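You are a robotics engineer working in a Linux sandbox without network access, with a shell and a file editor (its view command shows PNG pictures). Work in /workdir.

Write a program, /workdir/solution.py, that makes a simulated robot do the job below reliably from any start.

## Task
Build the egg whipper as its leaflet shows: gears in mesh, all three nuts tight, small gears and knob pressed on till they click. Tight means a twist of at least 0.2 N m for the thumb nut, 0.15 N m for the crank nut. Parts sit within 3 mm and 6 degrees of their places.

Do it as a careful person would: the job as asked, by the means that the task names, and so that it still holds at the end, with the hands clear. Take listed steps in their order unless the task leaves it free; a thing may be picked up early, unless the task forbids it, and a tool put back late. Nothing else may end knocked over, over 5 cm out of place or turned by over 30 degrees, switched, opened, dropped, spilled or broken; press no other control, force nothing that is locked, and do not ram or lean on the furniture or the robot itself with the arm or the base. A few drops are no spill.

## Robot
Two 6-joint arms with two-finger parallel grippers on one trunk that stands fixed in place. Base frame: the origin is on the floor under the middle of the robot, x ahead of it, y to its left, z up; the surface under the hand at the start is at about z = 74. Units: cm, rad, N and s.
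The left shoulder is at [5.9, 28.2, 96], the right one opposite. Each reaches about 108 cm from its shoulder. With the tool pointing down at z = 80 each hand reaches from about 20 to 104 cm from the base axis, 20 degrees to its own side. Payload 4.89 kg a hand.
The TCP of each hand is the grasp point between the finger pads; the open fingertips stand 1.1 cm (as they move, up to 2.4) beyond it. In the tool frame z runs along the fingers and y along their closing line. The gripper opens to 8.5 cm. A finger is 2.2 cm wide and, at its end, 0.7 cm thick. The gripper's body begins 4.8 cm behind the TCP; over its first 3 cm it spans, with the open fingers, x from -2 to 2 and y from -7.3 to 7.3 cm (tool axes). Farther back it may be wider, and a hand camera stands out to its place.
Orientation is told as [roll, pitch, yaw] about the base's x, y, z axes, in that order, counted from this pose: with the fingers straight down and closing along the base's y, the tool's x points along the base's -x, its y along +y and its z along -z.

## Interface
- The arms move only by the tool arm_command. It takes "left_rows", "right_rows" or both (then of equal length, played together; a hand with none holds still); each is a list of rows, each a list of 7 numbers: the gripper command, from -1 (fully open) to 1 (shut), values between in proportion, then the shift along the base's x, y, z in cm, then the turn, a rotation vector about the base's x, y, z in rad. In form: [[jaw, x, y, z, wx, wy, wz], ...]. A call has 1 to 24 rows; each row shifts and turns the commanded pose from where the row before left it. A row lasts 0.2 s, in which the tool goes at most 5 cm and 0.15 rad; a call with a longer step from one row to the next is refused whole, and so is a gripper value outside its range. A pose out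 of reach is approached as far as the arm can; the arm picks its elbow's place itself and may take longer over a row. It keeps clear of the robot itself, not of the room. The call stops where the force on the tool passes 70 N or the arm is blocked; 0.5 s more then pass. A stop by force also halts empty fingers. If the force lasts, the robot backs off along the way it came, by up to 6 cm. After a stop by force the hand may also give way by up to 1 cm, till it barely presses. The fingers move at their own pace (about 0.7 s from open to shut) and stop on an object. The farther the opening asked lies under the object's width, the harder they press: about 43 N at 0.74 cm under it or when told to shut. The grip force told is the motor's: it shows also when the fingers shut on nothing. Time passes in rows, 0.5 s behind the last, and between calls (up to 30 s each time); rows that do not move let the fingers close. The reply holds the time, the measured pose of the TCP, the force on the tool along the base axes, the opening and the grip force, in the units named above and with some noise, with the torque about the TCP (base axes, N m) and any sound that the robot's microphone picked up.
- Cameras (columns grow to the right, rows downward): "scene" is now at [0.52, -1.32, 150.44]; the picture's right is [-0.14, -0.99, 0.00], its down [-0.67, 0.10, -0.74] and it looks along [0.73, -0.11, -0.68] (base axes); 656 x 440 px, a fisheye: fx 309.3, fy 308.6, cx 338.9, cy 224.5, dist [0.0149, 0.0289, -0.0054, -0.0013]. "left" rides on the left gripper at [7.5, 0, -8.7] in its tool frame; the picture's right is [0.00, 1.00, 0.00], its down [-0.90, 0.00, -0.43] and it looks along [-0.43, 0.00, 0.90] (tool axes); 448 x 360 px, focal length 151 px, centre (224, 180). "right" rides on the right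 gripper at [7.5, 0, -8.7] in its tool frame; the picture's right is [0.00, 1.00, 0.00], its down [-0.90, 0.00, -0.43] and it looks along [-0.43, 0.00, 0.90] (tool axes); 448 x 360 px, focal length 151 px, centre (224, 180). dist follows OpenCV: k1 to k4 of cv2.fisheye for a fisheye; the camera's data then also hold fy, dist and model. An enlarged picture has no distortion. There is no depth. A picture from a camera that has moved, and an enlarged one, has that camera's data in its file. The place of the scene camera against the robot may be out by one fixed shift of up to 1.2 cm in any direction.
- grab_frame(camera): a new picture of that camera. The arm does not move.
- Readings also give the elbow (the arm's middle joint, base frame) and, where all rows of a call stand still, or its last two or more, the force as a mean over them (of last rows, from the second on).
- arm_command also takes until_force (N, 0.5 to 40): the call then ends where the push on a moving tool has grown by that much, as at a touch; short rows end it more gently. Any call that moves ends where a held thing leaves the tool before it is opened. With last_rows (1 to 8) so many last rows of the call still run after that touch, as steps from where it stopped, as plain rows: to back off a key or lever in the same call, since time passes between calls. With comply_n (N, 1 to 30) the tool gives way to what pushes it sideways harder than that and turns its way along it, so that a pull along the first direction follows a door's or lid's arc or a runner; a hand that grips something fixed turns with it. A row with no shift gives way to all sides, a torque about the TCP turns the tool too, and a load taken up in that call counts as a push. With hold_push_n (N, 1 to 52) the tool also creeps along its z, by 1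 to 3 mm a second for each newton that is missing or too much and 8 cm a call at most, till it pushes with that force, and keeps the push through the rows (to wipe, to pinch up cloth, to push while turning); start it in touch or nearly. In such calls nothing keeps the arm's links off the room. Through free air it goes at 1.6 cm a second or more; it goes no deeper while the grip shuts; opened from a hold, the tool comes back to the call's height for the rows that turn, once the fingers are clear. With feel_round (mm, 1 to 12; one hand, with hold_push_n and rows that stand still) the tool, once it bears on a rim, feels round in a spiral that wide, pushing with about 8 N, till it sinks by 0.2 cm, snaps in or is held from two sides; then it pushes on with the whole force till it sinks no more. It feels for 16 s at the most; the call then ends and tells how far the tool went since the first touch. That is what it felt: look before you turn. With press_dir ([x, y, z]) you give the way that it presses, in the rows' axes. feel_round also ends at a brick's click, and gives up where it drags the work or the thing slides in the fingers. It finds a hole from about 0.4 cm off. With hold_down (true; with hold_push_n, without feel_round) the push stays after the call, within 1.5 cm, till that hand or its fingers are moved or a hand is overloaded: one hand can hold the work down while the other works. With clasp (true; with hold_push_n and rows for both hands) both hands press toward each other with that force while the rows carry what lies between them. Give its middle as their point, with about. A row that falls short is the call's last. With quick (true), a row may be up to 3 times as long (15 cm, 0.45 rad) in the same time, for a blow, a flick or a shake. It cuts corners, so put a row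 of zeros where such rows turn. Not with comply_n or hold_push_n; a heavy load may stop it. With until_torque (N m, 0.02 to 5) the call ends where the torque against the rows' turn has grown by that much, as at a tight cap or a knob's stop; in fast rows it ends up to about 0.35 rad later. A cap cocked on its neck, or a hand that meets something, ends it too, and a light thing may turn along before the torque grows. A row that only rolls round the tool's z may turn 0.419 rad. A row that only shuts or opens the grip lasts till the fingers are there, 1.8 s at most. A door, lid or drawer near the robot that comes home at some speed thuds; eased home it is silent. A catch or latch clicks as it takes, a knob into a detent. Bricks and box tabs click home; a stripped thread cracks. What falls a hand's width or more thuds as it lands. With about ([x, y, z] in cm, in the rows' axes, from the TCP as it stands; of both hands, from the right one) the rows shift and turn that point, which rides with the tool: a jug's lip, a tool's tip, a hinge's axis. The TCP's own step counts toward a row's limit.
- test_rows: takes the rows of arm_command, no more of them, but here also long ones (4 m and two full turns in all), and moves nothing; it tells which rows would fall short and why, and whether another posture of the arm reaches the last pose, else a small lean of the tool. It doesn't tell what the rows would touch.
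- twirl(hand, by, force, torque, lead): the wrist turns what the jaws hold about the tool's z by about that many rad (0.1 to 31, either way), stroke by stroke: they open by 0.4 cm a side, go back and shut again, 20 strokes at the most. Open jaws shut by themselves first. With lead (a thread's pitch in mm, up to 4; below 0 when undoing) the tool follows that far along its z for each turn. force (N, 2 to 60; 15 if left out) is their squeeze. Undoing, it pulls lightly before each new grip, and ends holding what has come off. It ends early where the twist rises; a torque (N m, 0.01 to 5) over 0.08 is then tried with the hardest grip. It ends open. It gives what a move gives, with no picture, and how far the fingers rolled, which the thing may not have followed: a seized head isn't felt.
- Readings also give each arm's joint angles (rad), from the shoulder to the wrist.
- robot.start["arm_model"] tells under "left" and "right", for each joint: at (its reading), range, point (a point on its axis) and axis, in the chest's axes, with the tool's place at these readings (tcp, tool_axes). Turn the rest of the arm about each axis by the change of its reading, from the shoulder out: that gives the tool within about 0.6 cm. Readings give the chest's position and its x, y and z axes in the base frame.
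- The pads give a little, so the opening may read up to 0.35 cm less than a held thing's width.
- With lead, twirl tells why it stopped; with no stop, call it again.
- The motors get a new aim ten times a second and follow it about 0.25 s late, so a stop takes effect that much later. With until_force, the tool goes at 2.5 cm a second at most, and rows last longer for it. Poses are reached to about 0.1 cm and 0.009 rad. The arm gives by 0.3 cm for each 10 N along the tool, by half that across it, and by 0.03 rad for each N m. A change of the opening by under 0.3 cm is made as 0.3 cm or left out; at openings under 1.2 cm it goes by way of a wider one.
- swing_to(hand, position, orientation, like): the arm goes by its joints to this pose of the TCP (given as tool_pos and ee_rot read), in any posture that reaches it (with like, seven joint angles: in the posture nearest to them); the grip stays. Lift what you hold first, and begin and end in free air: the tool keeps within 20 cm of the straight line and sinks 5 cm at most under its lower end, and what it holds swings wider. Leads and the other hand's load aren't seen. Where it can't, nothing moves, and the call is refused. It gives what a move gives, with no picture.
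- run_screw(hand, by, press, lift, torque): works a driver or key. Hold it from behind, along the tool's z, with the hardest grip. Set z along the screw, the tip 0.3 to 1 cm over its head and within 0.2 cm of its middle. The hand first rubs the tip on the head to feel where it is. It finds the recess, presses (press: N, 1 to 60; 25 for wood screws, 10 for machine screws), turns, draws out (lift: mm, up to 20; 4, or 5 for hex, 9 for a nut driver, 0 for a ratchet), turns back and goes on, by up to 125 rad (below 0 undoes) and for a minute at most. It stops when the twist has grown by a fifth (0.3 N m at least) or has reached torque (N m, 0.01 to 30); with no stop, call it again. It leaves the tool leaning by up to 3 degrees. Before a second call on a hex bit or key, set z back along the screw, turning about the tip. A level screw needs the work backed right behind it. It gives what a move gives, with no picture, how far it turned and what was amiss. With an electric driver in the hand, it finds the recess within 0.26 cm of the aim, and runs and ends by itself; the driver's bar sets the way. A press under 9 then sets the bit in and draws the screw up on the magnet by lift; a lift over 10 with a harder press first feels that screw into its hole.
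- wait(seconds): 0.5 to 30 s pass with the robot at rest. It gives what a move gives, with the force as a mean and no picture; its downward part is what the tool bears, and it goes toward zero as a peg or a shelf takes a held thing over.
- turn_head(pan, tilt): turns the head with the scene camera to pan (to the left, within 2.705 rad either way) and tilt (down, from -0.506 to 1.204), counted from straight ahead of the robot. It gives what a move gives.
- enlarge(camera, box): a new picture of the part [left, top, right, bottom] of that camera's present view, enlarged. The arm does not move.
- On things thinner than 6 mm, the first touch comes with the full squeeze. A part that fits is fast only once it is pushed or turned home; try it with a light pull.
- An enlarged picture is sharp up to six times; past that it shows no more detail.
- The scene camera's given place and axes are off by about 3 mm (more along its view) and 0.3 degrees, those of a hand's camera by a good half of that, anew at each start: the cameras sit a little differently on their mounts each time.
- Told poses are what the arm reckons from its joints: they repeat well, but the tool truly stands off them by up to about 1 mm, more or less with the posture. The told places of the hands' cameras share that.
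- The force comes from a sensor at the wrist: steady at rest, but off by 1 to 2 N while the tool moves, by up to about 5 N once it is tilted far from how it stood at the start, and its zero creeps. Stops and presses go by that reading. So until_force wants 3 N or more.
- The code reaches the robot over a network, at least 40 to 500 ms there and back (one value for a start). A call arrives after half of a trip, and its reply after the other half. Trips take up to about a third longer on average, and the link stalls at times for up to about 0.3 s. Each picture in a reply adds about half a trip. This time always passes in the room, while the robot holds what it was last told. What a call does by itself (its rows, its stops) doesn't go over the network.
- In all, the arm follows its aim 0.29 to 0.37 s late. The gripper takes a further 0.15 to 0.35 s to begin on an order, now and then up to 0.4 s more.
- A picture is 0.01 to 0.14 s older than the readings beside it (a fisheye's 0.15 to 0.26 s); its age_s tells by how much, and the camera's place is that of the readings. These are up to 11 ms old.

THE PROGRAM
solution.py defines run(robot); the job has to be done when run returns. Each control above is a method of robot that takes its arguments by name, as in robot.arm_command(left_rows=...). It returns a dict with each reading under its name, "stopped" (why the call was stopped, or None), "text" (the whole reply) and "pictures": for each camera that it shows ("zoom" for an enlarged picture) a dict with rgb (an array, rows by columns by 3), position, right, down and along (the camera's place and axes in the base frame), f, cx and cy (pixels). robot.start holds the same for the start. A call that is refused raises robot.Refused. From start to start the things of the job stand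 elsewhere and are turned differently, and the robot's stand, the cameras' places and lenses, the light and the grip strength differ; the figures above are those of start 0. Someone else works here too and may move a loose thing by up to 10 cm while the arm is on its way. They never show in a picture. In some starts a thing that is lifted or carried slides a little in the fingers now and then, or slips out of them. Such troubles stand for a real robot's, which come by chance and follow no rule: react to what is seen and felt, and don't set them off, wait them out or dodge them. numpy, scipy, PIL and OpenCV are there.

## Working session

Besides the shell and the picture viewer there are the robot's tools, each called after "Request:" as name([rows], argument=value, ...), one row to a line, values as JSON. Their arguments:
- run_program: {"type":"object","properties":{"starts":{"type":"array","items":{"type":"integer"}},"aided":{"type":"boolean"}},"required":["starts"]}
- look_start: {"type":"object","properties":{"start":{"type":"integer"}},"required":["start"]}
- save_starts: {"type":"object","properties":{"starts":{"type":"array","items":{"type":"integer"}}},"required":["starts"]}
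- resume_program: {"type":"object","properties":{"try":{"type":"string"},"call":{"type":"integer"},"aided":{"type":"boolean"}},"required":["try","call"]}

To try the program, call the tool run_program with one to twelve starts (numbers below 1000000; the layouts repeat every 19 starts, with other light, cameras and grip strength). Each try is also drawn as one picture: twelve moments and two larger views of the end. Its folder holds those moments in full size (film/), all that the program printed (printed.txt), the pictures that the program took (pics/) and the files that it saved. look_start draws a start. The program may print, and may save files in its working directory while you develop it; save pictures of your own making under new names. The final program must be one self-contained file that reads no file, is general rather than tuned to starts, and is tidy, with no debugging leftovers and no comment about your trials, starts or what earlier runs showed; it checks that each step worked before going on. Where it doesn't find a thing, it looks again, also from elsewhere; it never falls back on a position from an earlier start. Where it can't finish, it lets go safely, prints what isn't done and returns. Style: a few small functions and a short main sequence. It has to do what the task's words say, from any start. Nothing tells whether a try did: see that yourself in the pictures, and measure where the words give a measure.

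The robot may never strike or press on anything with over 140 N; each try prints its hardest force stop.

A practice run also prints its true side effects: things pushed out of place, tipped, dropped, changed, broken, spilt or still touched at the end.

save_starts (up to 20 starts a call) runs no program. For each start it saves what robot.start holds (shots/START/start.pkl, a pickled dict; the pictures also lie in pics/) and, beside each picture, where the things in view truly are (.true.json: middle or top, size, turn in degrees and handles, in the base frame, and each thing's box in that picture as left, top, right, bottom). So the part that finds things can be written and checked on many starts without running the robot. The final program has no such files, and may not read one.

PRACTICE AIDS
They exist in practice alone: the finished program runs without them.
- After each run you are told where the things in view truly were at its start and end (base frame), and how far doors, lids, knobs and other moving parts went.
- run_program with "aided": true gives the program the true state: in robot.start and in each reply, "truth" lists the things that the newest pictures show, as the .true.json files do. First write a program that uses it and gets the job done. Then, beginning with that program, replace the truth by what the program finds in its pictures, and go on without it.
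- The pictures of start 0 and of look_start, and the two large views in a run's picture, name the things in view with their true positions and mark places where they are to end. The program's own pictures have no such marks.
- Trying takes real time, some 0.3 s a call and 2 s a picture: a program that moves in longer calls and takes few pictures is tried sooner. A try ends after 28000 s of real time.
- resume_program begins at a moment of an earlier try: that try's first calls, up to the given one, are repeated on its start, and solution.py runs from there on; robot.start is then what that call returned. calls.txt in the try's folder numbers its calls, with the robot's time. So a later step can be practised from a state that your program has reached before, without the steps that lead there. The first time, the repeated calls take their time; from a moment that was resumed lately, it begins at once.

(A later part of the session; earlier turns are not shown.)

```bash
cd /workdir; cat src/00* src/10* src/20* src/30*
```

```text
"""Build the egg whipper as its leaflet shows.

The parts are found in the head camera's picture. A hand camera then measures each part, first
where it lies and again in the fingers, and measures the place where it is to go. Every seat,
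click and twist is checked before the next step. Lengths are in cm, poses are 4 x 4 matrices.
"""
import itertools
from contextlib import suppress
from dataclasses import dataclass, field, replace

import cv2
import numpy as np
from numpy import array, pi
from numpy.linalg import inv, norm
from scipy.spatial.transform import Rotation

TABLE = 74.0
UP = array([0.0, 0.0, 1.0])


class Trouble(Exception):
    """A step did not work."""


class NoWay(Trouble):
    """An arm cannot get to where it is wanted."""
# ---------------------------------------------------------------- geometry

def unit(v):
    return v / (norm(v, axis=-1, keepdims=True) + 1e-9)


def wrap(angle, period=2 * pi):
    return (angle + period / 2) % period - period / 2


def pose(place=(0, 0, 0), turn=(0, 0, 0)):
    """One pose or many, from places and rotation vectors."""
    place, turn = np.broadcast_arrays(array(place, float), array(turn, float))
    out = np.zeros(place.shape[:-1] + (4, 4))
    out[..., :3, :3] = Rotation.from_rotvec(turn.reshape(-1, 3).copy()).as_matrix().reshape(place.shape + (3,))
    out[..., :3, 3], out[..., 3, 3] = place, 1
    return out


def spin(yaw):
    return pose(turn=np.multiply.outer(yaw, UP))


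def shift(x=0, y=0, z=0):
    return pose((x, y, z))


def turned(frame, vectors):
    return vectors @ np.swapaxes(frame[..., :3, :3], -1, -2)


def moved(frame, points):
    return turned(frame, points) + frame[..., None, :3, 3]


def turn_of(frame):
    return Rotation.from_matrix(frame[..., :3, :3]).as_rotvec()


def yaw_of(frame):
    return np.arctan2(frame[..., 1, 0] - frame[..., 0, 1], frame[..., 0, 0] + frame[..., 1, 1])


def nudged(frame, change):
    """The pose shifted by change[:3] and turned about its own origin by change[3:]."""
    out = pose(turn=change[..., 3:]) @ frame
    out[..., :3, 3] = frame[:3, 3] + change[..., :3]
    return out


def grid(*axes):
    return np.stack(np.meshgrid(*axes, indexing="ij"), -1).reshape(-1, len(axes))


def block(half_x, half_y, bottom, top, x=0.0, y=0.0, corner=0.0):
    """An upright box with rounded corners."""
    return [x, y, half_x, half_y, corner, bottom, top]


def drum(radius, bottom, top, x=0.0, y=0.0):
    return block(radius, radius, bottom, top, x, y, radius)


def distance(points, blocks):
    """Signed distance from points to the nearest of the blocks."""
    x, y, half_x, half_y, corner, bottom, top = array(blocks, "f4").T
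    points = points.astype("f4")
    dx = abs(points[..., :1] - x) - half_x + corner
    dy = abs(points[..., 1:2] - y) - half_y + corner
    flat = np.hypot(dx.clip(0), dy.clip(0)) + np.maximum(dx, dy).clip(max=0) - corner
    tall = np.maximum(bottom - points[..., 2:], points[..., 2:] - top)
    return (np.hypot(flat.clip(0), tall.clip(0)) + np.maximum(flat, tall).clip(max=0)).min(-1)


# An edge is a row: point (3), direction (3), the side from which it shows (3), and, for the
# outline of a round flank, how far it stands off the point as seen from the camera (1).

def ring(radius, z, x=0.0, y=0.0, side=0, count=36, lid=0):
    angle = np.arange(count) * 2 * pi / count
    out = np.c_[np.cos(angle), np.sin(angle), 0 * angle]
    return np.c_[radius * out + [x, y, z], np.cross(UP, out), side * out + lid * UP, 0 * angle]


def line(start, end, count, side=0):
    start, end = array(start, float), array(end, float)
    along, share = unit(end - start), (np.arange(count)[:, None] + 0.5) / count
    return np.c_[start + share * (end - start), np.tile([*along, *(side * np.cross(along, UP)), 0], (count, 1))]


def flank(radius, bottom, top_radius, top, x=0.0, y=0.0, count=5):
    axis = line((x, y, bottom), (x, y, top), count)[:, :9]
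    radii = np.linspace(radius, top_radius, 2 * count + 1)[1::2]
    return np.r_[np.c_[axis, radii], np.c_[axis, -radii]]


def lathed(*corners):
    """All the edges of a round body, from the radius and height of each corner of its outline."""
    flanks = [flank(*low, *high, count=int(2 + 2 * (high[1] - low[1]))) for low, high in zip(corners, corners[1:]) if high[1] > low[1]]
    return np.vstack(flanks + [ring(radius, z, count=int(20 + 10 * radius)) for radius, z in corners])


def frame_edges(half_x, half_y, z, x=0.0, y=0.0, corner=0.0, side=0, counts=(12, 8)):
    """The outline of a rounded rectangle."""
    rows = []
    for quarter in range(4):
        a, b = (half_y, half_x) if quarter % 2 else (half_x, half_y)
        piece = [line((corner - a, -b, z), (a - corner, -b, z), counts[quarter % 2], side)]
        if corner:
            piece.append(ring(corner, z, a - corner, b - corner, side, 16)[1:4])
        rows.append(placed(shift(x, y) @ spin(quarter * pi / 2), np.vstack(piece)))
    return np.vstack(rows)


def teeth(count, root, tip, z):
    tooth = np.r_[line((root, -0.2, z), (tip - 0.3, -0.19, z), 2), line((root, 0.2, z), (tip - 0.3, 0.19, z), 2),
                  line((tip, -0.1, z), (tip, 0.1, z), 1)]
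    return np.vstack(placed(spin(np.arange(count) * 2 * pi / count), tooth))


def placed(frame, edges):
    stand_off = np.broadcast_to(edges[:, 9:], frame.shape[:-2] + (len(edges), 1))
    return np.concatenate([moved(frame, edges[:, :3]), turned(frame, edges[:, 3:6]),
                           turned(frame, edges[:, 6:9]), stand_off], -1)
# ---------------------------------------------------------------- the parts

ACROSS = (0, pi)
STEEP = (0, -0.3, 0.3, -0.55, 0.55, -0.68, 0.68, -0.85, 0.85, -1.07, 1.07)


@dataclass
class Grip:
    """How the fingers take a thing, in its own frame."""
    point: tuple                 # the middle between the pads
    width: float
    below: float                 # how far the fingertips reach below that point
    yaws: tuple = tuple(np.arange(24) * pi / 12)
    pitches: tuple = (0, -0.2, 0.2, -0.35, 0.35, -0.5, 0.5)
    lean: float = 0.0            # the slope of the faces that the pads lie on
    asides: tuple = (0.45,)      # how far off the pads' middle line the point may lie, toward their lower edge


@dataclass(eq=False)
class Kind:
    """What a sort of thing looks like, in its own frame: z up, the origin in its underside."""
    name: str
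    blocks: list                 # its solid body
    edges: list
    spots: dict                  # colour name: points that show this colour
    period: float = 0.0          # the range of turns about z that look different; 0 if round
    rests: list = field(default_factory=lambda: [shift()])
    lean: float = 0.0            # how far it may lean where it lies
    step: float = 0.0            # how finely the table is searched for it; by its size if 0
    grip: Grip = None

    def __post_init__(self):
        self.edges = np.vstack(self.edges)
        self.spots = {colour: np.vstack(rows)[:, :3] for colour, rows in self.spots.items()}
        self.height = max(b[6] for b in self.blocks)
        self.radius = max(np.hypot(abs(b[0]) + b[2] - b[4], abs(b[1]) + b[3] - b[4]) + b[4] for b in self.blocks)
        self.step = self.step or np.clip(self.radius / 10, 0.3, 2.0)
        self.middle = next(iter(self.spots.values())).mean(0)
        self.span = norm(self.edges[:, :3] - self.middle, axis=1).max()


POSTS = [(-8.2, 0.0), (8.2, 0.0)]
BEATER_HOLES = [(-2.1, -2.0), (2.1, -2.0)]
SHAFT, FUNNEL_HOLE, CRANK_PIN = (-3.55, 3.41), (3.5, 3.0), (5.55, 0.0)

BASE = Kind(
    "base",
    [block(10.5, 7.2, 0, 1.6, corner=3), *(drum(0.8, 1.6, 9.2, *at) for at in POSTS),
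     *(drum(0.4, 9.2, 14.4, *at) for at in POSTS)],
    [frame_edges(10.52, 7.22, 1.32, corner=3), ring(6.06, 2.28), ring(5.79, 2.28),
     frame_edges(3, 0.6, 1.38, y=-7.82, counts=(8, 2))[:10],
     *(rows for at in POSTS for rows in (ring(0.3, 14.4, *at, count=20), ring(0.4, 14.3, *at, count=20), ring(0.8, 9.2, *at, count=16),
                                         flank(0.4, 9.6, 0.4, 12.8, *at), flank(0.8, 3, 0.8, 9, *at)))],
    {"red": [frame_edges(9.7, 6.5, 1.6, corner=3, counts=(3, 1))[::2], ring(3, 1.6, count=4)],
     "orange": [line((-3, -8.0, 1.38), (3, -8.0, 1.38), 4)]}, 2 * pi)
BOWL = Kind(
    "bowl", [drum(5.5, 0, 0.2), *(drum(0.7, 0, 7.5, *at) for at in ring(5.7, 0, count=20)[:, :2])],
    [ring(6.31, 7.66, count=60), ring(6.17, 7.66, count=60), ring(5.43, 0.35, count=30)],
    {"glass": [ring(3.5, 0.3, count=8), ring(6.18, 7.55, count=12)]},
    grip=Grip((0, 6.0, 6.6), 0.3, 1.0, pitches=(0,), lean=-0.09))
DECK = Kind(
    "deck",
    [block(9.7, 6.6, 0, 0.5, corner=3), block(3, 0.27, 0.5, 2.5, y=-6.13), drum(0.45, 0.5, 2.1, *SHAFT)],
    [frame_edges(9.7, 6.6, 0.5, corner=3), ring(0.85, 0.5, *FUNNEL_HOLE, count=20),
     frame_edges(3, 0.27, 2.5, y=-6.13, counts=(6, 1)), *(ring(0.455, 0.5, *at, count=16) for at in POSTS),
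     *(ring(1.54, 0.5, *at, count=24) for at in BEATER_HOLES)],
    {"white": [frame_edges(8.9, 5.2, 0.5, corner=2, counts=(3, 2))[::2], ring(0.8, 0.5, y=2, count=2)],
     "orange": [line((-3, -6.13, 2.3), (3, -6.13, 2.3), 3)]}, 2 * pi,
    [shift(z=0.7)], lean=0.1, grip=Grip((0, -6.13, 1.7), 0.54, 0.9, ACROSS, (0,)))
BRIDGE = Kind(
    "bridge", [block(9.7, 2.87, 0, 0.8, y=1.865, corner=1.2)],
    [frame_edges(9.7, 2.87, 0.8, y=1.865, corner=1.2, counts=(16, 5)), ring(0.925, 0.8, *SHAFT, count=24),
     ring(0.85, 0.8, *FUNNEL_HOLE, count=24), *(ring(0.5, 0.8, *at, count=20) for at in POSTS)],
    {"slate": [frame_edges(9.0, 2.2, 0.8, y=1.865, counts=(5, 1))]}, 2 * pi, [shift(z=1.0)], lean=0.05,
    grip=Grip((0, 1.865, 0.5), 5.74, 1.0, ACROSS, (0,)))
BEATER = Kind(
    "beater", [drum(1.2, 0, 5.9), drum(1.48, 5.9, 6.5), drum(1.78, 6.5, 7.3), drum(0.39, 7.3, 8.5)],
    [ring(1.78, 7.3, count=48), ring(1.78, 6.5, side=1), ring(0.29, 8.55, count=12), flank(0.39, 7.4, 0.39, 8.3, count=3)],
    {"ivory": [ring(1.2, 7.3, count=8)]}, rests=[shift(), shift(z=0.8)], grip=Grip((0, 0, 7.0), 3.56, 0.38))
SMALL_GEAR = Kind(
    "small gear", [drum(2.3, 0, 0.5), drum(1.62, 0, 1.0), drum(0.87, 1.0, 1.6)],
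    [ring(0.87, 1.6), ring(0.42, 1.6, count=24), teeth(12, 1.75, 2.38, 0.6)],
    {"blue": [ring(1.3, 1.0, count=8)]}, pi / 6, grip=Grip((0, 0, 1.4), 1.74, 0.3, pitches=(0, -0.2, 0.2, -0.3, 0.3)))
LARGE_GEAR = Kind(
    "large gear", [drum(3.7, 0, 0.8), drum(3.03, 0, 1.6), drum(1.1, 1.6, 2.2), drum(0.8, 2.2, 7.0),
                   drum(0.5, 7.0, 7.9), drum(0.3, 7.9, 9.07)],
    [ring(3.02, 1.7, count=40), ring(0.7, 7.04, count=20), flank(0.8, 2.5, 0.8, 6.8, count=8),
     ring(0.2, 9.08, count=24), ring(0.3, 8.98, side=-1, lid=0.2, count=24), flank(0.3, 8.1, 0.3, 8.9, count=3),
     teeth(20, 3.15, 3.78, 1.0)],
    {"orange": [ring(2.2, 1.6, count=10)]}, pi / 10, grip=Grip((0, 0, 5.8), 1.6, 1.2))
SQUARE_END = np.vstack([frame_edges(0.45, 0.45, z, side=side, counts=(6, 6)) for z, side in ((7.04, 1), (7.8, 0))])
SLEEVE = Kind(
    "sleeve", [drum(0.88, 0, 2.7)],
    [ring(0.88, 2.7), ring(0.45, 2.7, count=24), flank(0.9, 0.2, 0.9, 2.5), ring(0.88, 0, side=1, count=20)],
    {"grey": [ring(0.66, 2.7, count=4), line((0, 0, 0.2), (0, 0, 1.6), 3)]}, grip=Grip((0, 0, 2.1), 1.8, 0.8))
THUMB_NUT = Kind(
    "thumb nut", [drum(1.37, 0.45, 1.5), drum(0.9, 0, 0.45)],
    [ring(1.36, 1.5), ring(0.42, 1.5, count=24), ring(1.37, 0.48, side=1, count=24)],
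    {"brass": [ring(0.9, 1.5, count=6)], "dark": [ring(0.1, 1.4, count=2)]}, grip=Grip((0, 0, 1.0), 2.76, 0.6))
CRANK = Kind(
    "crank", [block(3.72, 0.98, 0, 1.0, x=2.72), drum(0.4, 1.0, 2.45, *CRANK_PIN)],
    [frame_edges(3.72, 0.98, 1.0, x=2.72, counts=(12, 5)), frame_edges(0.49, 0.49, 1.0, counts=(5, 5)),
     ring(0.27, 2.45, *CRANK_PIN, count=16), flank(0.4, 1.1, 0.4, 2.3, *CRANK_PIN, count=3)],
    {"silver": [line((0.8, 0, 1), (5, 0, 1), 5)]}, 2 * pi, grip=Grip((2.4, 0, 0.7), 1.96, 0.5, ACROSS))
CRANK_NUT = Kind(
    "crank nut", [drum(1.21, 0.44, 1.16), drum(0.8, 0, 1.56)],
    [ring(1.21, 1.16, side=-1), ring(1.22, 0.44, side=1), flank(1.22, 0.5, 1.22, 1.1, count=2), ring(0.8, 1.56, count=16)],
    {"black": [ring(0.7, 1.2, count=6)]}, grip=Grip((0, 0, 0.85), 2.44, 0.6))
KNOB = Kind(
    "knob", [drum(1.14, 0, 3.0), drum(0.7, 3.0, 3.25)],
    [flank(1.15, 0.1, 1.15, 1.45), flank(1.16, 1.6, 1.3, 2.36, count=4), flank(1.3, 2.4, 1.15, 2.98, count=4),
     flank(1.1, 3.03, 0.62, 3.28, count=3), ring(1.15, 0, side=1, count=28), ring(1.15, 0, lid=-1, count=20),
     ring(1.15, 1.55, side=1, count=16), ring(1.3, 2.38, side=-1, lid=0.2, count=24), ring(1.14, 3.0, side=1, count=16),
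     ring(1.14, 3.0, lid=1, count=12), ring(0.42, 0, lid=-1, count=12)],
    {"brown": [line((0, 0, 0.2), (0, 0, 3.2), 5)]}, rests=[pose((-1.7, 0, 1.15), (0, pi / 2 - 0.06, 0)), shift()], step=0.4,
    grip=Grip((0, 0, 2.3), 2.6, 1.9, pitches=STEEP))
FUNNEL = Kind(
    "funnel", [drum(0.7, 0, 4.4), drum(1.6, 4.9, 5.5), drum(2.68, 5.6, 6.68)],
    [ring(2.7, 6.68, count=48), ring(2.43, 6.68, count=48), ring(2.66, 5.6, side=1), flank(0.7, 0.1, 0.7, 3.0)],
    {"green": [ring(1.7, 6.3, count=8)]}, rests=[shift(), shift(z=2.8)], grip=Grip((0, 0, 6.2), 5.4, 1.1))
STRAINER = Kind(
    "strainer", [drum(2.69, 0.9, 1.83), drum(2.2, 0, 0.9)],
    [ring(2.71, 1.83, count=48), ring(2.43, 1.83, count=48), ring(2.68, 0.89, side=1)],
    {"yellow": [ring(2.57, 1.8, count=8), ring(0.6, 1.0, count=3)]}, grip=Grip((0, 0, 1.5), 5.4, 0.52))

LEAFLET = Kind(
    "leaflet", [block(7.9 - 0.6 * step, 21, 0, 2.2 * step + 1.3, x=7.7 + 0.6 * step) for step in range(12)],
    [line((0, -21, 0.2), (0, 21, 0.2), 16), line((14.5, -21, 26.5), (14.5, 21, 26.5), 16),
     *(line((0, y, 0.2), (14.5, y, 26.5), 12) for y in (-21, 21))],
    {"paper": [*(line((1, y, 2), (14, y, 25.6), 4) for y in (-19.5, 0, 19.5)), line((0.5, -20, 1), (0.5, 20, 1), 6)],
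     "wood": [line((-1.2, -20, 0), (-1.2, 20, 0), 8)]}, pi / 3)
RACK = Kind(
    "rack", [block(10.15, 2.5, 6.3, 7.3), *(block(0.6, 2.2, 0, 6.3, x) for x in (-9.15, 9.15)),
             *(block(0.8, 4.1, 0, 0.9, x) for x in (-9.15, 9.15))],
    [frame_edges(10.15, 2.5, 7.3, counts=(10, 4)), ring(1.68, 7.3, -5.85, count=12), ring(1.68, 7.3, count=12),
     ring(1.02, 7.3, 6.3, count=10), *(frame_edges(0.8, 4.1, 0.6, x, counts=(1, 3)) for x in (-9.15, 9.15))],
    {"wood": [frame_edges(9.5, 2.1, 7.3, counts=(3, 1))],
     "brown": [line((x, -2, 0.5), (x, -2, 4), 3) for x in (-9.15, 9.15)]
     + [line((x, 2, 0.5), (x, 2, 4), 3) for x in (-9.15, 9.15)]}, pi / 3, [spin(-pi / 2), spin(pi / 2)], step=0.7)
EGGS = list(itertools.product((-5.9, 0, 5.9), (-2.93, 2.93)))
EGG_TRAY = Kind(
    "egg tray", [block(9.6, 6.4, 0, 2.6), block(8.2, 5.2, 2.6, 7.0, corner=2.2)],
    [rows for at in EGGS for rows in (flank(1.8, 3.4, 2.2, 4.4, *at, count=2), flank(2.2, 4.4, 1.8, 5.8, *at, count=2),
                                      ring(2.0, 5.3, *at, side=-1, count=10))],
    {"paper": [ring(1.2, 5.0, *at, count=3) for at in EGGS]}, pi)

WOOD = (0.22, -0.29)
# Lowest and highest brightness, red over green and blue over green: logarithms, taken against the table.
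< truncated lines 298-358 >
...(pixels > 3).all(-1) & (pixels < array(self.rgb.shape[1::-1]) - 4).all(-1)

    def scale(self, point):
        """Pixels to the centimetre at this point."""
        return self.focal / max((point - self.eye) @ self.axes[2], 1.0)

    def outline(self, edges):
        """Where edges lie in the picture, their normals there, and whether they face the camera."""
        back = unit(self.eye - edges[..., :3])
        aside = np.cross(edges[..., 3:6], back)
        points = edges[..., :3] + edges[..., 9:] * unit(aside)
        pixels = self.project(points)
        along = unit(self.project(points + 0.02 * edges[..., 3:6]) - pixels)
        faces = ((edges[..., 6:9] * back).sum(-1) >= 0) & (norm(aside, axis=-1) > 0.2)
        return pixels, along[..., ::-1] * array([-1, 1], "f4"), faces & self.shows(pixels)

    def likeness(self, colour):
        """How like this colour each pixel is, from 0 to 1."""
        if "tint" not in self.cache:
            self.cache["tint"] = against_table(self)
        if colour not in self.cache:
            low, high = array(COLOURS[colour], "f4")
            off = (self.cache["tint"] - self.cache["tint"].clip(low, high)) / array([0.15, 0.06, 0.06], "f4")
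            self.cache[colour] = np.exp(-0.5 * (off * off).sum(2)) * self.open
        return self.cache[colour]

    def cover(self, blocks, frame):
        """Rule out the part of the picture where a known body shows."""
        for x, y, half_x, half_y, corner, bottom, top in blocks:
            rims = [frame_edges(half_x + 0.4, half_y + 0.4, z, x, y, corner + 0.4)[:, :3] for z in (bottom, top)]
            hull = cv2.convexHull(self.project(moved(frame, np.vstack(rims))).clip(-9999, 9999).astype("i4"))
            cv2.fillConvexPoly(self.open, hull, 0)
        self.cache = {key: value for key, value in self.cache.items() if key not in COLOURS}

    def grain(self, blur):
        """How strong an edge is at each pixel, and its direction as a doubled angle."""
        blur = 2.0 ** round(np.log2(max(blur, 1)))
        if "grain" not in self.cache:
            dx, dy = cv2.Sobel(self.rgb, -1, 1, 0), cv2.Sobel(self.rgb, -1, 0, 1)
            xx, yy, xy = (dx * dx).sum(2), (dy * dy).sum(2), (dx * dy).sum(2)
            faint = (0.3 * self.rgb.mean(2) + 12) ** 2
            self.cache["grain"] = np.dstack([xx - yy, 2 * xy]) / (xx + yy + faint)[..., None]
        if blur not in self.cache:
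            self.cache[blur] = cv2.GaussianBlur(self.cache["grain"], (0, 0), blur) * float(np.hypot(1, blur / 2))
        return self.cache[blur]


def sample(image, pixels):
    flat = pixels.reshape(-1, 2).astype("f4")
    padded = np.r_[flat, np.zeros((-len(flat) % 1024, 2), "f4")].reshape(-1, 1024, 2)
    values = cv2.remap(image, padded, None, cv2.INTER_LINEAR)
    return values.reshape(-1, *image.shape[2:])[:len(flat)].reshape(pixels.shape[:-1] + image.shape[2:])


def mosaic(pictures, focal=1200.0):
    """One evenly exposed picture from overlapping enlargements of the same view."""
    corners = array([(array([[0, 0], p["rgb"].shape[1::-1]]) - [p["cx"], p["cy"]]) * focal / p["f"] for p in pictures])
    low = corners.min((0, 1))
    size = (corners.max((0, 1)) - low).astype(int)
    canvas = np.zeros((size[1], size[0], 3), "f4")
    for picture, corner in zip(pictures, corners):
        zoom = focal / picture["f"]
        left, top = corner[0] - low + (zoom - 1) / 2
        solid = np.dstack([picture["rgb"] + 1.0, np.ones(picture["rgb"].shape[:2])]).astype("f4")
        layer = cv2.warpAffine(solid, array([[zoom, 0, left], [0, zoom, top]]), tuple(size))
        new, old = layer[..., 3] > 0.999, canvas[..., 0] > 0
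        gain = np.median(canvas[new & old] / layer[new & old, :3], 0) if (new & old).any() else 1
        canvas[new & ~old] = gain * layer[new & ~old, :3]
    return dict(pictures[0], rgb=canvas, f=focal, cx=-low[0], cy=-low[1])


def tint(rgb):
    light = np.log(rgb + 8)
    return np.stack([light.mean(-1), light[..., 0] - light[..., 1], light[..., 2] - light[..., 1]], -1)


def against_table(view):
    """Each pixel's tint less that of the bare table around it."""
    tints = tint(view.rgb)
    small = cv2.resize(tints, None, fx=1 / 8, fy=1 / 8, interpolation=cv2.INTER_AREA)
    wooden = small[norm(small[..., 1:] - WOOD, axis=2) < 0.13]
    table = np.median(wooden, 0) if len(wooden) else np.r_[np.median(small[..., 0]), WOOD]
    bare = ((abs(small - table) < (0.7, 0.1, 0.12)).all(2) * 1.0)[..., None]
    blur = 0.4 * view.focal / (view.eye[2] - TABLE)
    near = cv2.GaussianBlur(np.dstack([bare * small, bare]), (0, 0), blur)
    ground = (near[..., :3] + 0.01 * table) / (near[..., 3:] + 0.01)
    return tints - cv2.resize(ground.astype("f4"), tints.shape[1::-1])


def colour_score(view, kind, frame, places):
    """How well the picture's colours bear out the pose when it is shifted by each of the places."""
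    def shown(colour, points):
        return sample(view.likeness(colour), view.project((points + places[..., None, :]).astype("f4")))

    (colour, spots), *others = kind.spots.items()
    around = moved(frame, kind.middle[None]) + ring(kind.span + 2.0, 0, count=8)[:, :3]
    score = shown(colour, moved(frame, spots)).mean(-1)
    if colour not in ("wood", "brass"):
        score = score * (1.3 - shown(colour, around).mean(-1)).clip(max=1)
    if colour == "brown":
        score = score * (0.5 + 0.5 * shown("bare", around * [1, 1, 0] + TABLE * UP).mean(-1))
    for colour, spots in others:
        score = score * (0.5 + 0.5 * shown(colour, moved(frame, spots)).mean(-1))
    return score


def agreement(grain, normal):
    return grain[..., 0] * (normal[..., 0] ** 2 - normal[..., 1] ** 2) + grain[..., 1] * 2 * normal.prod(-1)


def edge_score(view, edges, poses, step):
    """How well the picture's edges bear out each of the poses, if these lie about a step apart."""
    pixels, normal, shown = view.outline(placed(poses.astype("f4"), edges.astype("f4")))
    agree = agreement(sample(view.grain(0.5 * step * view.scale(poses[0, :3, 3])), pixels), normal)
    return (agree * shown * sample(view.open, pixels)).sum(-1) / np.maximum(shown.sum(-1), 0.5 * len(edges))


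def thinned(rows, count):
    return rows[np.unique(np.linspace(0, len(rows) - 1, count).astype(int))]


def climb(rate, spread, size, draws=120, finest=0.06):
    """The best-rated small change of a pose, with its rating; spread says how far to look in each of six ways."""
    dice, change = np.random.default_rng(0), np.zeros(6)
    while True:
        step = max(spread[:3].max(), 0.6 * size * spread[3:].max()) / 2
        changes = change + np.r_[np.zeros((1, 6)), dice.uniform(-1, 1, (draws, 6)) * spread]
        rates = rate(changes, step)
        change, spread = changes[rates.argmax()], 0.6 * spread
        if step < finest:
            return rates.max(), change


def table_extent(view):
    """The lowest and highest x and y of the wooden top that the arms can work on."""
    xs, ys = np.arange(27, 130, 0.5), np.arange(-58, 70, 0.5)
    wood = sample(view.likeness("wood"), view.project(grid(xs, ys, [TABLE]))).reshape(len(xs), -1) > 0.5
    far = xs[np.argmax((wood[:, ys < 44].mean(1) < 0.2) & (xs > 98) | (xs == xs[-1]))]
    return array([[xs[0], ys[0]], [far, ys[wood[xs < far].mean(0) > 0.65].max()]])


def distinct(rated, count, apart):
    """The best of the rated poses, leaving out those that nearly repeat a better one."""
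    rates, poses = array([rate for rate, _ in rated]), array([frame for _, frame in rated])
    kept = []
    while len(kept) < count and (rates > 0).any():
        best = rates.argmax()
        kept.append(rated[best])
        rates[(norm(poses[:, :3, 3] - poses[best, :3, 3], axis=1) < apart)
              & (norm(poses[:, :3, :3] - poses[best, :3, :3], axis=(1, 2)) < 1.0)] = 0
    return kept


def candidates(view, kind, area, count=6, rests=None):
    """Where on the table things of this kind seem to lie: (score, pose), the likeliest first."""
    step, size = kind.step, kind.span
    places = grid(*(np.arange(low, high, step) for low, high in area.T), [TABLE])
    places = places[view.shows(view.project(places + kind.middle * UP))]
    seeds = []
    for rest in rests or kind.rests:
        period = kind.period if abs(rest[2, 2]) > 0.7 else 2 * pi
        yaws = np.arange(-period / 2, period / 2, 1.5 * step / size) if period else [0.0]
        for frame in spin(yaws) @ rest:
            colours = colour_score(view, kind, frame, places)
            best = np.argsort(-colours)[:max(2500, 40000 // len(yaws))]
            best = best[colours[best] > 0.3]
            if len(best):
                poses = pose(places[best]) @ frame
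                rates = colours[best] * (0.15 + edge_score(view, thinned(kind.edges, 48), poses, step))
                seeds += [(rates[i], poses[i]) for i in np.argsort(-rates)[:400]]
    edges = thinned(kind.edges, 100)

    def improved(frame, spread, *effort):
        def rate(changes, step):
            poses = nudged(frame, changes)
            return colour_score(view, kind, poses, np.zeros(3)) * (0.15 + edge_score(view, edges, poses, step))

        score, change = climb(rate, spread, size, *effort)
        return score, nudged(frame, change)

    spread = array([step, step, 8 * kind.lean, kind.lean, kind.lean, step / size])
    seeds = [improved(frame, spread, 24, step / 4) for _, frame in distinct(seeds, 6 * count, 2.5 * step)]
    return distinct([improved(frame, spread / 2) for _, frame in distinct(seeds, count, 2.5 * step)], count, 2.5 * step)


def in_sight(eyes, points, bodies):
    """Whether the points can be seen from the eyes past the bodies, which are (blocks, pose) pairs."""
    back = eyes[..., None, :] - points
    starts, free = points + 0.25 * unit(back), np.ones(back.shape[:-1], bool)
    for blocks, frame in bodies:
        start, way = moved(inv(frame), starts), turned(inv(frame), 0.9 * back) + 1e-9
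        for one in blocks:
            enter, leave = np.sort((array(one[5:]) - start[..., 2:]) / way[..., 2:]).clip(0, 1).T
            nearest = (((one[:2] - start[..., :2]) * way[..., :2]).sum(-1) / (way[..., :2] ** 2).sum(-1)).T
            shares = [enter + part * (leave - enter) for part in (0.15, 0.5, 0.85)] + [nearest.clip(enter, leave)]
            inside = distance(start + array([share.T for share in shares])[..., None] * way, [one]).min(0)
            free &= inside > -0.02
    return free


def nearest_edges(view, pixels, normal, window):
    """For each pixel, how far along its normal the likeliest edge lies, and that edge's strength."""
    offsets = np.arange(-2 * window - 1.5, 2 * window + 1.6, 0.5)
    across = pixels[:, None] + offsets[:, None] * normal[:, None]
    profile = sum(sample(view.rgb, across + k * normal[:, None, ::-1] * [1, -1]) for k in (-1.2, 0, 1.2)) / 3
    slope, offsets = norm(profile[:, 2:] - profile[:, :-2], axis=2), offsets[2:-2]
    before, peak, after = slope[:, :-2], slope[:, 1:-1], slope[:, 2:]
    merit = ((peak >= before) & (peak > after) & (peak > 2.5)) * np.sqrt(peak) * np.exp(-0.5 * (offsets / window) ** 2)
    best = np.arange(len(pixels)), merit.argmax(1)
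    between = 0.25 * (before - after)[best] / np.minimum(before - 2 * peak + after, -1e-6)[best]
    return offsets[best[1]] + between.clip(-0.5, 0.5), peak[best] * (merit[best] > 0)


def fit(views, edges, where, x, spread, window=0.08):
    """Fit the numbers x so that edges[i] at the pose where(x, views[i]) lie on the edges in that view."""
    spread = np.maximum(spread, 1e-5)
    for shrink in (1, 0.7, 0.5, 0.4, 0.3, 0.3):
        slopes, gaps, weights, widths = [], [], [], []
        for view, rows in zip(views, edges):
            frames = array([where(x + change, view) for change in np.r_[[0 * x], 1e-3 * np.eye(len(x))]])
            pixels, normal, shown = view.outline(placed(frames, rows))
            pixels, normal = pixels[:, shown[0]], normal[0, shown[0]]
            if len(normal):
                width = max(1.5, shrink * window * view.scale(moved(frames[0], rows[shown[0], :3]).mean(0)))
                gap, strength = nearest_edges(view, pixels[0], normal, width)
                slopes += list(((pixels[1:] - pixels[0]) * normal).sum(-1).T / 1e-3)
                gaps, weights, widths = [*gaps, *gap], [*weights, *(strength / 12).clip(max=1)], widths + [width] * len(gap)
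        if len(gaps) < 12:
            break
        slopes, gaps, weights, widths, step = array(slopes), array(gaps), array(weights), array(widths), 0 * x
        for _ in range(6):
            trust = 0.3 * weights / (1 + ((gaps - slopes @ step) / (0.5 * widths)) ** 2) ** 2 * 1.5 / widths
            step = np.linalg.solve(slopes.T @ (slopes * trust[:, None]) + np.diag(spread ** -2),
                                   slopes.T @ (trust * gaps) - x / spread ** 2)
        x = x + step
    return x


def borne_out(view, edges, frame):
    """The share of the edges that the picture shows where the pose puts them."""
    pixels, normal, shown = view.outline(placed(frame, edges))
    if not shown.any():
        return 0.0
    width = max(1.5, 0.06 * view.scale(moved(frame, edges[shown, :3]).mean(0)))
    pixels, normal = pixels[shown], normal[shown]
    gap, strength = nearest_edges(view, pixels, normal, width)
    runs_along = agreement(sample(view.grain(1), pixels + gap[:, None] * normal), normal) > 0.03
    return ((abs(gap) < width) & (strength > 0) & runs_along).sum() / max(shown.sum(), 12)


def visible(view, edges, frame, bodies):
    """Those of a thing's edges that neither the bodies nor the gripper hide in this view."""
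    rows = placed(frame, edges)
    points = rows[:, :3] + 1.1 * rows[:, 9:] * unit(np.cross(rows[:, 3:6], view.eye - rows[:, :3]))
    return edges[in_sight(view.eye, points, bodies + view.gripper)]


def refine(views, kind, frame, spread, bodies, search=None, axes=shift(), above=-1.0):
    """A thing's exact pose, and how well the least favourable view bears it out.

    The given pose is trusted to the spread, which counts along and about the axes. The thing's
    edges above the given height are looked for as far off as the search.
    """
    def at(x):
        return nudged(frame, turned(axes, x.reshape(-1, 3)).reshape(x.shape))

    def seen(there):
        return [visible(view, kind.edges[kind.edges[:, 2] > above], there, bodies + [(kind.blocks, there)]) for view in views]

    def rate(xs, step):
        return sum(edge_score(view, thinned(some, 150), at(xs), step) for view, some in zip(views, rows) if len(some))

    rows, spread = seen(frame), array(spread, float)
    if not any(len(some) for some in rows):
        return frame, 0.0
    _, x = climb(rate, spread if search is None else array(search, float), kind.span, 200, 0.03)
    rows = seen(at(x))
    x = fit(views, rows, lambda x, view: at(x), x, spread)
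    return at(x), min(borne_out(view, some, at(x)) for view, some in zip(views, rows))
```

```bash
cd /workdir; sed -n 145,190p src/20_parts.py; sed -n 1,25p src/30_vision.py; cat src/40* src/50*
```

```text
    {"paper": [ring(1.2, 5.0, *at, count=3) for at in EGGS]}, pi)

WOOD = (0.22, -0.29)
# Lowest and highest brightness, red over green and blue over green: logarithms, taken against the table.
COLOURS = {
    "red": [(-0.7, 0.2, 0.1), (0.1, 0.8, 0.3)], "orange": [(-0.6, 0.12, -0.55), (0.15, 0.5, 0.03)],
    "yellow": [(-0.9, -0.2, -1.1), (0.4, 0.15, -0.25)], "green": [(-1.2, -0.75, -0.35), (-0.3, -0.42, -0.05)],
    "blue": [(-0.9, -0.7, 0.48), (0.0, -0.33, 0.8)], "brown": [(-0.9, 0.04, -0.3), (-0.15, 0.22, -0.04)],
    "white": [(0.2, -0.25, 0.18), (0.7, -0.14, 0.3)], "silver": [(-0.2, -0.25, 0.2), (0.7, -0.13, 0.34)],
    "grey": [(-0.7, -0.25, 0.19), (0.2, -0.12, 0.32)], "slate": [(-0.85, -0.24, 0.2), (-0.3, -0.13, 0.33)],
    "black": [(-1.7, -0.24, 0.2), (-0.5, -0.13, 0.33)], "glass": [(-0.1, -0.22, 0.1), (0.5, -0.08, 0.28)],
    "ivory": [(-0.3, -0.25, 0.16), (0.7, -0.12, 0.3)],
    "bare": [(-0.15, -0.04, -0.05), (0.2, 0.04, 0.06)],
    "brass": [(-0.9, -0.22, -1.1), (0.6, 0.15, 0.15)], "dark": [(-3.0, -0.4, -1.2), (-0.6, 0.5, 0.4)],
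    "paper": [(-0.6, -0.22, 0.15), (0.5, -0.08, 0.3)], "wood": [(-0.8, -0.05, -0.1), (0.3, 0.1, 0.08)]}

PLATES = [BRIDGE, DECK, BASE]


def tumbled(kind, edges, radius, z, *tilts):
    """The kind as it looks from all sides, also resting at these tilts, and gripped where it has this radius."""
    edges, rests = np.vstack(edges), [pose(turn=(0, tilt, 0)) @ shift(z=-z) for tilt in tilts]
    return replace(kind, edges=edges, spots={next(iter(kind.spots)): ring(0.6 * radius, z, count=8)},
                   rests=kind.rests + [shift(z=-moved(rest, edges[:, :3])[:, 2].min()) @ rest for rest in rests],
                   grip=Grip((0, 0, z), 2 * radius, 1.3, tuple(np.arange(12) * pi / 6), STEEP, asides=(0.45, -0.45)))


# What a part is looked for as, once it has been dropped.
TUMBLED = {kind.name: kind for kind in (
    replace(DECK, lean=0.2), replace(BRIDGE, lean=0.2),
    tumbled(BEATER, [lathed((1.2, 5.3), (1.48, 5.85), (1.48, 6.5), (1.78, 6.5), (1.78, 7.3), (0.39, 7.3), (0.39, 8.4)),
                     flank(0.22, 4.0, 0.22, 5.2, count=3)], 1.78, 6.9, 1.47),
    tumbled(SMALL_GEAR, [lathed((0.45, 0), (1.62, 0), (1.62, 1.0), (0.87, 1.0), (0.87, 1.6), (0.42, 1.6)),
                         teeth(12, 1.75, 2.38, 0.25)], 2.36, 0.25, 1.25, pi),
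    tumbled(SLEEVE, [lathed((0.45, 0), (0.88, 0), (0.88, 2.7), (0.45, 2.7))], 0.9, 1.35, pi / 2),
    tumbled(THUMB_NUT, [lathed((0.5, 0), (0.78, 0), (0.78, 0.45), (1.35, 0.45), (1.36, 1.5), (0.42, 1.5))], 1.38, 0.9, pi / 2, pi),
    tumbled(CRANK_NUT, [lathed((0.38, 0), (0.7, 0), (0.7, 0.44), (1.21, 0.44), (1.21, 1.16), (0.8, 1.56))], 1.22, 0.8, pi / 2, pi),
    tumbled(FUNNEL, [lathed((0.45, 0.1), (0.7, 0.5), (0.72, 4.25), (2.68, 5.55), (2.7, 6.68), (2.43, 6.68))], 2.7, 6.15, pi / 2, 1.2, pi),
    tumbled(STRAINER, [lathed((1.5, 0), (2.38, 0.89), (2.68, 0.89), (2.71, 1.83), (2.43, 1.83))], 2.7, 1.3, pi / 2, pi))}

SEARCH_ORDER = [RACK, BEATER, BEATER, BASE, DECK, BRIDGE, LARGE_GEAR, SMALL_GEAR, SMALL_GEAR, FUNNEL, BOWL, LEAFLET, EGG_TRAY,
                STRAINER, CRANK, THUMB_NUT, THUMB_NUT, SLEEVE, SLEEVE, CRANK_NUT, KNOB]
UPRIGHT = {kind.name: kind for kind in SEARCH_ORDER}
LEAST_SCORE = {LARGE_GEAR: 0.2, BEATER: 0.65, CRANK: 0.5, THUMB_NUT: 0.6, SLEEVE: 0.5, CRANK_NUT: 0.55, RACK: 0.2}
# ---------------------------------------------------------------- vision

class View:
    """A pinhole picture with its camera; for a hand's camera also the tool's pose and the camera's true seat."""

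    def __init__(self, picture, tool=shift(), mount=shift(), gripper=()):
        self.rgb = cv2.GaussianBlur(picture["rgb"].astype("f4"), (0, 0), 0.8)
        self.tool, self.gripper = tool, [(gripper, tool)] if gripper else []
        correction = tool @ mount @ inv(tool)
        self.eye = moved(correction, array([picture["position"]]))[0].astype("f4")
        self.axes = unit(turned(correction, array([picture["right"], picture["down"], picture["along"]]))).astype("f4")
        self.focal, self.centre = float(picture["f"]), array([picture["cx"], picture["cy"]], "f4") - 0.5
        self.open = np.ones(self.rgb.shape[:2], "f4")
        self.cache = {}

    def project(self, points):
        seen = (points - self.eye) @ self.axes.T
        return self.centre + self.focal * seen[..., :2] / seen[..., 2:].clip(0.5)

    def shows(self, pixels):
        return (pixels > 3).all(-1) & (pixels < array(self.rgb.shape[1::-1]) - 4).all(-1)

    def scale(self, point):
        """Pixels to the centimetre at this point."""
        return self.focal / max((point - self.eye) @ self.axes[2], 1.0)
# ---------------------------------------------------------------- the arms

DOWN = pose(turn=(0, pi, 0))
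CAMERA = array([7.5, 0.0, -8.66])
CAMERA_SEAT = pose(CAMERA, (0, -0.4447, 0)) @ spin(pi / 2)
WIDE_OPEN = 8.5


def fingertip(opening):
    """How far the fingertips stand beyond the TCP."""
    return np.interp(opening, [0, 1.2, 2.5, 4.2, 6.4, 8.5], [2.39, 2.43, 2.40, 2.22, 1.78, 1.08])


def finger_blocks(opening):
    tip, half = fingertip(opening), opening / 2
    links = min(4.0, 7.3 - half) / 2
    return [one for side in (-1, 1) for one in (
        block(1.1, 0.42, tip - 3.7, tip, y=side * (half + 0.42)),
        block(1.6, 1.1, tip - 5.8, tip - 3.4, y=side * (half + 1.4)),
        block(2.0, links, tip - 8.0, tip - 5.6, y=side * (half + links)))]


def balls(blocks):
    """Balls that fill the blocks: rows of x, y, z, radius."""
    rows = []
    for x, y, half_x, half_y, corner, bottom, top in blocks:
        halves = array([half_x, half_y, (top - bottom) / 2])
        radius = min(halves.min(), 4.0) if corner == 0 else min(max(halves.min(), corner / 3), 4.0)
        inner = (halves - radius).clip(0)
        centres = grid(*(np.linspace(-h, h, int(np.ceil(1.3 * h / max(radius, 0.5))) + 1) for h in inner))
        rows.append(np.c_[centres + [x, y, (top + bottom) / 2], np.full(len(centres), radius)])
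    return np.vstack(rows)


def gripper_balls(opening):
    return balls(finger_blocks(opening) + [
        block(2.0, 6.0 + 0.16 * opening, -10, -5.6), drum(3.9, -26, -8),
        block(3.0, 1.4, -11.5, -8.0, x=6.3), block(1.6, 2.0, -12, -8.2, x=-4.1)])


class Arm:
    """One arm with its gripper and camera."""

    def __init__(self, robot, side):
        self.robot, self.side, self.sign = robot, side, 1 if side == "left" else -1
        self.shoulder = array([6.0, 42.0 * self.sign, 96.0])
        self.rest = shift(38, 53 * self.sign, 112) @ DOWN
        self.mount, self.jaw = None, -1.0
        self.load, self.hold = None, None    # the thing in the fingers, and its pose in the tool's frame
        self.source = None                   # where that thing was taken from
        self.drift = shift()                 # from the pose in the readings to the steadier one in the pictures
        self.sounds = []
        self.read(robot.start)
        self.aim = self.tool

    def read(self, reply):
        turn = Rotation.from_euler("xyz", reply[self.side + "_ee_rot"]).as_rotvec()
        self.tool = self.drift @ pose(reply[self.side + "_tool_pos"], turn) @ DOWN
        self.opening, self.force = reply[self.side + "_opening"], array(reply[self.side + "_contact_force"])
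        self.moment = array(reply[self.side + "_moment"])
        self.sounds.append(reply.get("heard"))
        return reply

    def wrist(self, tools):
        """The wrist's middle, the axis across the arm's plane, and the axis of the fifth joint."""
        middle = tools[..., :3, 3] - 24.2 * tools[..., :3, 2]
        out = (middle - self.shoulder)[..., :2]
        swing = np.arctan2(out[..., 1], out[..., 0]) + self.sign * np.arcsin(13.6 / norm(out, axis=-1).clip(14))
        across = spin(swing)[..., :3, 1]
        return middle, across, np.cross(tools[..., :3, 2], across)

    def roll(self, tools):
        """The last joint's angle."""
        fifth = self.wrist(tools)[2]
        return np.arctan2((tools[..., :3, 1] * fifth).sum(-1), -(tools[..., :3, 0] * fifth).sum(-1))

    def unrolled(self, tool):
        """The pose, turned about its own z until the last joint stands in the middle of its range."""
        return tool @ spin(-self.roll(tool))

    def reaches(self, tools):
        middle, across, fifth = self.wrist(tools)
        stretch = norm(middle - 10 * unit(fifth) + 13.6 * self.sign * across - self.shoulder, axis=-1)
        off_trunk = middle[..., 0] > 22.5 - (self.sign * middle[..., 1]).clip(-28, 18) / 3
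        return (stretch < 80.7) & (stretch > 18.5) & off_trunk & (norm(fifth, axis=-1) > 0.4) & (abs(self.roll(tools)) < 2.9)

    def body(self, tools, opening):
        """Balls that stand for the gripper and the wrist: their centres and their radii."""
        hand = gripper_balls(opening)
        middle, across, fifth = self.wrist(tools)
        joints = [middle - back * unit(fifth) + aside * self.sign * across
                  for back, aside in ((-2, 0), (4, 0), (10, 0), (10, 7), (10, 14))]
        return np.concatenate([moved(tools, hand[:, :3]), np.stack(joints, -2)], -2), np.r_[hand[:, 3], [5.0] * 5]

    def between(self, start, end, step=4.0):
        """Poses that lead to the end pose on a straight line, the last joint keeping within its range."""
        rolls = self.roll(array([start, end]))
        count = int(1 + norm((end - start)[:3, 3]) / step)
        while True:
            share = np.arange(count + 1) / count
            poses = start + share[:, None, None] * (end - start)
            z = poses[:, :3, 2] = unit(poses[:, :3, 2])
            back, roll = -unit(self.wrist(poses)[2]), (rolls[0] + share * (rolls[1] - rolls[0]))[:, None]
            poses[:, :3, 0] = np.cos(roll) * back + np.sin(roll) * np.cross(z, back)
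            poses[:, :3, 1] = np.cross(z, poses[:, :3, 0])
            sharpest = norm(turn_of(poses[1:] @ inv(poses[:-1])), axis=1).max() / 0.14
            if sharpest < 1 or count > 200:
                return poses[1:]
            count = int(count * min(sharpest, 3)) + 1

    def follow(self, poses, **options):
        """Play the poses, one a row. Returns the reply; only a stop that the options ask for is no trouble."""
        for first in range(0, len(poses), 24):
            path = np.r_[[self.aim], poses[first:first + 24]]
            rows = np.c_[np.full(len(path) - 1, self.jaw), np.diff(path[:, :3, 3], axis=0), turn_of(path[1:] @ inv(path[:-1]))]
            reply = self.read(self.robot.arm_command(**{self.side + "_rows": rows.tolist()}, **options))
            self.aim = self.tool if reply["stopped"] or "hold_push_n" in options or "comply_n" in options else path[-1]
            if reply["stopped"]:
                if not options:
                    raise Trouble(f"the {self.side} arm stopped: {reply['stopped']}")
                break
        if "out of reach" in reply["text"] and norm(self.aim - self.tool) > 0.4:
            self.aim = self.tool
            raise NoWay(f"the {self.side} arm falls short")
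        return reply

    def slide(self, way, step=2.0, **options):
        count = int(1 + norm(way) / step)
        return self.follow(pose(np.outer(np.arange(1, count + 1) / count, way)) @ self.aim, **options)

    def move(self, goal, step=4.0, **options):
        return self.follow(self.between(self.aim, goal, step), **options)

    def lift(self, height, step=2.0, **options):
        return self.slide(height * UP, step, **options)

    def open_to(self, opening):
        self.jaw = float(np.clip(1 - 2 * opening / WIDE_OPEN, -1, 1))
        return self.follow([self.aim])

    def twirl(self, angle, **options):
        reply = self.read(self.robot.twirl(hand=self.side, by=float(angle), **options))
        self.aim, self.jaw = self.tool, 1 - 2 * self.opening / WIDE_OPEN
        return reply

    def holds(self):
        """Whether the fingers stand as far apart as their load is wide."""
        width = self.load.kind.grip.width if self.load else np.inf
        return abs(self.opening - width + 0.1) < 0.45 and self.opening > 0.3 * width

    def look(self, point, radius):
        """An enlarged picture of what lies within the radius of the point."""
        seen = moved(inv(self.tool @ CAMERA_SEAT), point[None])[0]
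        middle = (array([224, 180]) + 151.3 * seen[:2] / max(seen[2], 1)).clip(20, [428, 340])
        half = max(30, 160 * radius / max(seen[2], 1)) * array([1.24, 1])
        box = np.r_[middle - half, middle + half].clip(0, [448, 360, 448, 360])
        picture = self.robot.enlarge(camera=self.side, box=[int(edge) for edge in box])["pictures"]["zoom"]
        axes = Rotation.from_matrix(np.c_[picture["right"], picture["down"], picture["along"]])
        tool = pose(picture["position"], axes.as_rotvec()) @ inv(CAMERA_SEAT)
        self.drift = pose((tool - self.tool)[:3, 3]) @ self.drift
        self.aim = self.tool = tool
        return View(picture, tool, shift() if self.mount is None else self.mount, finger_blocks(self.opening))
# ---------------------------------------------------------------- the bench and the way over it

TALLEST = 9.5       # of the loose things
TURNING_HAND = [drum(2.9, -1.2, 2.4), drum(4.5, -3.4, -1), drum(7.2, -8, -3.2), drum(9.5, -12, -8),
                drum(6, -18, -12), drum(18, -31, -18)]


@dataclass(eq=False)
class Thing:
    kind: Kind
    pose: np.ndarray
    mounted: bool = False
    handled: bool = False        # whether a hand left it at this pose

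    @property
    def middle(self):
        return moved(self.pose, self.kind.middle[None])[0]

    @property
    def outline(self):
        return moved(self.pose, thinned(self.kind.edges, 16)[:, :3])

    def settle(self):
        """Take it that the thing has come to rest on the table, lying about as it was held."""
        rest = min(self.kind.rests, key=lambda rest: abs(rest[2, 2] - self.pose[2, 2]))
        turn = yaw_of(self.pose @ inv(rest)) if abs(rest[2, 2]) > 0.7 else np.arctan2(self.pose[1, 2], self.pose[0, 2])
        middle, self.pose = self.middle, shift(z=TABLE) @ spin(turn) @ rest
        self.pose = shift(*(middle - self.middle)[:2]) @ self.pose


class Bench:
    """The robot, and what is known to stand on the table."""

    def __init__(self, robot):
        self.robot, self.things, self.area = robot, [], None
        self.arms = [Arm(robot, "left"), Arm(robot, "right")]
        self.head_mount = shift()
        self.dropped = set()     # the names of parts that have been dropped
        self.tried = []          # the grasps that have been tried in the present step

    def all(self, kind, mounted=False):
        return [thing for thing in self.things if thing.kind.name == kind.name and thing.mounted == mounted]

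    def looks(self, kind):
        """What a loose thing of this kind is to be looked for as."""
        return TUMBLED.get(kind.name, kind) if kind.name in self.dropped else kind

    def other(self, arm):
        return self.arms[arm is self.arms[0]]

    def bodies(self, near, reach, skip=None):
        """The solid bodies within reach of the points, but for the thing to skip and what the hands hold."""
        skipped = [skip] + [arm.load for arm in self.arms]
        return [(thing.kind.blocks, thing.pose) for thing in self.things if thing not in skipped
                and norm(near[..., :2] - thing.pose[:2, 3], axis=-1).min() < reach + thing.kind.radius]

    def hiding(self, thing, skip=None):
        """The bodies that may hide the thing from a hand's camera."""
        held = [(arm.load.kind.blocks, arm.tool @ arm.hold) for arm in self.arms if arm.load not in (None, thing)]
        return self.bodies(thing.pose[:3, 3], thing.kind.radius + 10, skip or thing) + held

    def gaps(self, arm, tools, opening, skip=None, carried=False, floor=0.0):
        """For each pose of the tool, how far each ball of the arm (and its load) keeps from the room."""
        centres, radii = arm.body(tools, opening)
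        if carried and arm.load:
            load = balls(arm.load.kind.blocks)
            centres, radii = np.concatenate([centres, moved(tools @ arm.hold, load[:, :3])], -2), np.r_[radii, load[:, 3]]
        gaps = np.minimum(centres[..., 2] - TABLE - floor, 99 if self.area is None else self.area[1, 0] - centres[..., 0])
        other = self.other(arm)
        for blocks, frame in self.bodies(centres, 8, skip) + ([(TURNING_HAND, other.tool)] if other.load else []):
            gaps = np.minimum(gaps, distance(moved(inv(frame), centres), blocks))
        return gaps - radii

    def clearance(self, arm, tools, floor=0.0):
        return self.gaps(arm, tools, arm.opening, carried=True, floor=floor).min(-1)

    def route(self, arm, goal):
        """The shortest of some plain routes that keeps clear of everything and passes over whatever may lie loose."""
        ends = array([arm.aim, goal])
        inward = unit((arm.shoulder - ends[:, :3, 3]) * [1, 1, 0])
        plans = [ends]
        for height, backs in itertools.product(TABLE + np.arange(13, 44, 3), itertools.product((0, 2.5, 7, 15), repeat=2)):
            plans.append(np.r_[[ends[0]], pose(array(backs)[:, None] * inward + (height - ends[:, 2:3, 3]).clip(0) * UP) @ ends, [goal]])
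        plans.sort(key=lambda plan: norm(np.diff(plan[:, :3, 3], axis=0), axis=1).sum())
        for needed, plan in itertools.product(np.minimum((2.0, 0.6, -0.7), self.clearance(arm, ends).min() - 0.15), plans):
            if not arm.reaches(plan[1:-1]).all() or self.clearance(arm, plan).min() < needed:
                continue
            legs = [leg for leg in zip(plan, plan[1:]) if norm(leg[1] - leg[0]) > 1e-6] or [ends]
            poses = np.concatenate([arm.between(*leg, step=1.5) for leg in legs])
            away = norm(poses[:, None, :2, 3] - ends[:, :2, 3], axis=2).min(1) > 3.0
            floor = (TALLEST + 0.5 - needed) * away[:, None]
            if arm.reaches(poses[:-1]).all() and self.clearance(arm, poses, floor).min() > needed:
                return np.concatenate([arm.between(*leg) for leg in legs])
        raise NoWay(f"the {arm.side} arm finds no clear way")

    def travel(self, arm, goal):
        if not self.other(arm).load:
            self.park(self.other(arm))
        arm.follow(self.route(arm, goal))

    def park(self, arm):
        if norm(arm.aim - arm.rest) > 1:
            arm.follow(self.route(arm, arm.rest))

    def go_over(self, arm, tool, points, skip=None):
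        """Go to a clear pose near the tool's from which the camera sees the points, as nearly from above as may be."""
        middle = points.mean(0)
        above = (middle - moved(tool, CAMERA[None])[0]) * [1, 1, 0]
        steps = np.arange(-12, 12.1, 2.0)
        tools = pose(grid(steps, steps, [3, 5.5, 8, 10.5, 14, 19]) + above) @ tool
        eyes = moved(tools, CAMERA[None])[:, 0]
        costs = norm(eyes[:, :2] - middle[:2], axis=1) / (eyes[:, 2] - middle[2]).clip(1) + 0.02 * (eyes[:, 2] - middle[2])
        seen = moved(inv(tools @ CAMERA_SEAT), middle[None])[:, 0]
        good = arm.reaches(tools) & (abs(seen[:, :2]) < 0.9 * seen[:, 2:]).all(1)
        good[good] = self.clearance(arm, tools[good], TALLEST - 1) > 1.5 if good.any() else []
        if not good.any():
            raise NoWay(f"the {arm.side} camera cannot get a view")
        tools, eyes, costs = tools[good], eyes[good], costs[good]
        bodies = self.bodies(middle, 12, skip) + [(finger_blocks(arm.opening), tools)]
        if arm.load:
            bodies.append((arm.load.kind.blocks, tools @ arm.hold))
        self.travel(arm, tools[(costs - 2 * in_sight(eyes, points, bodies).mean(-1)).argmin()])
```

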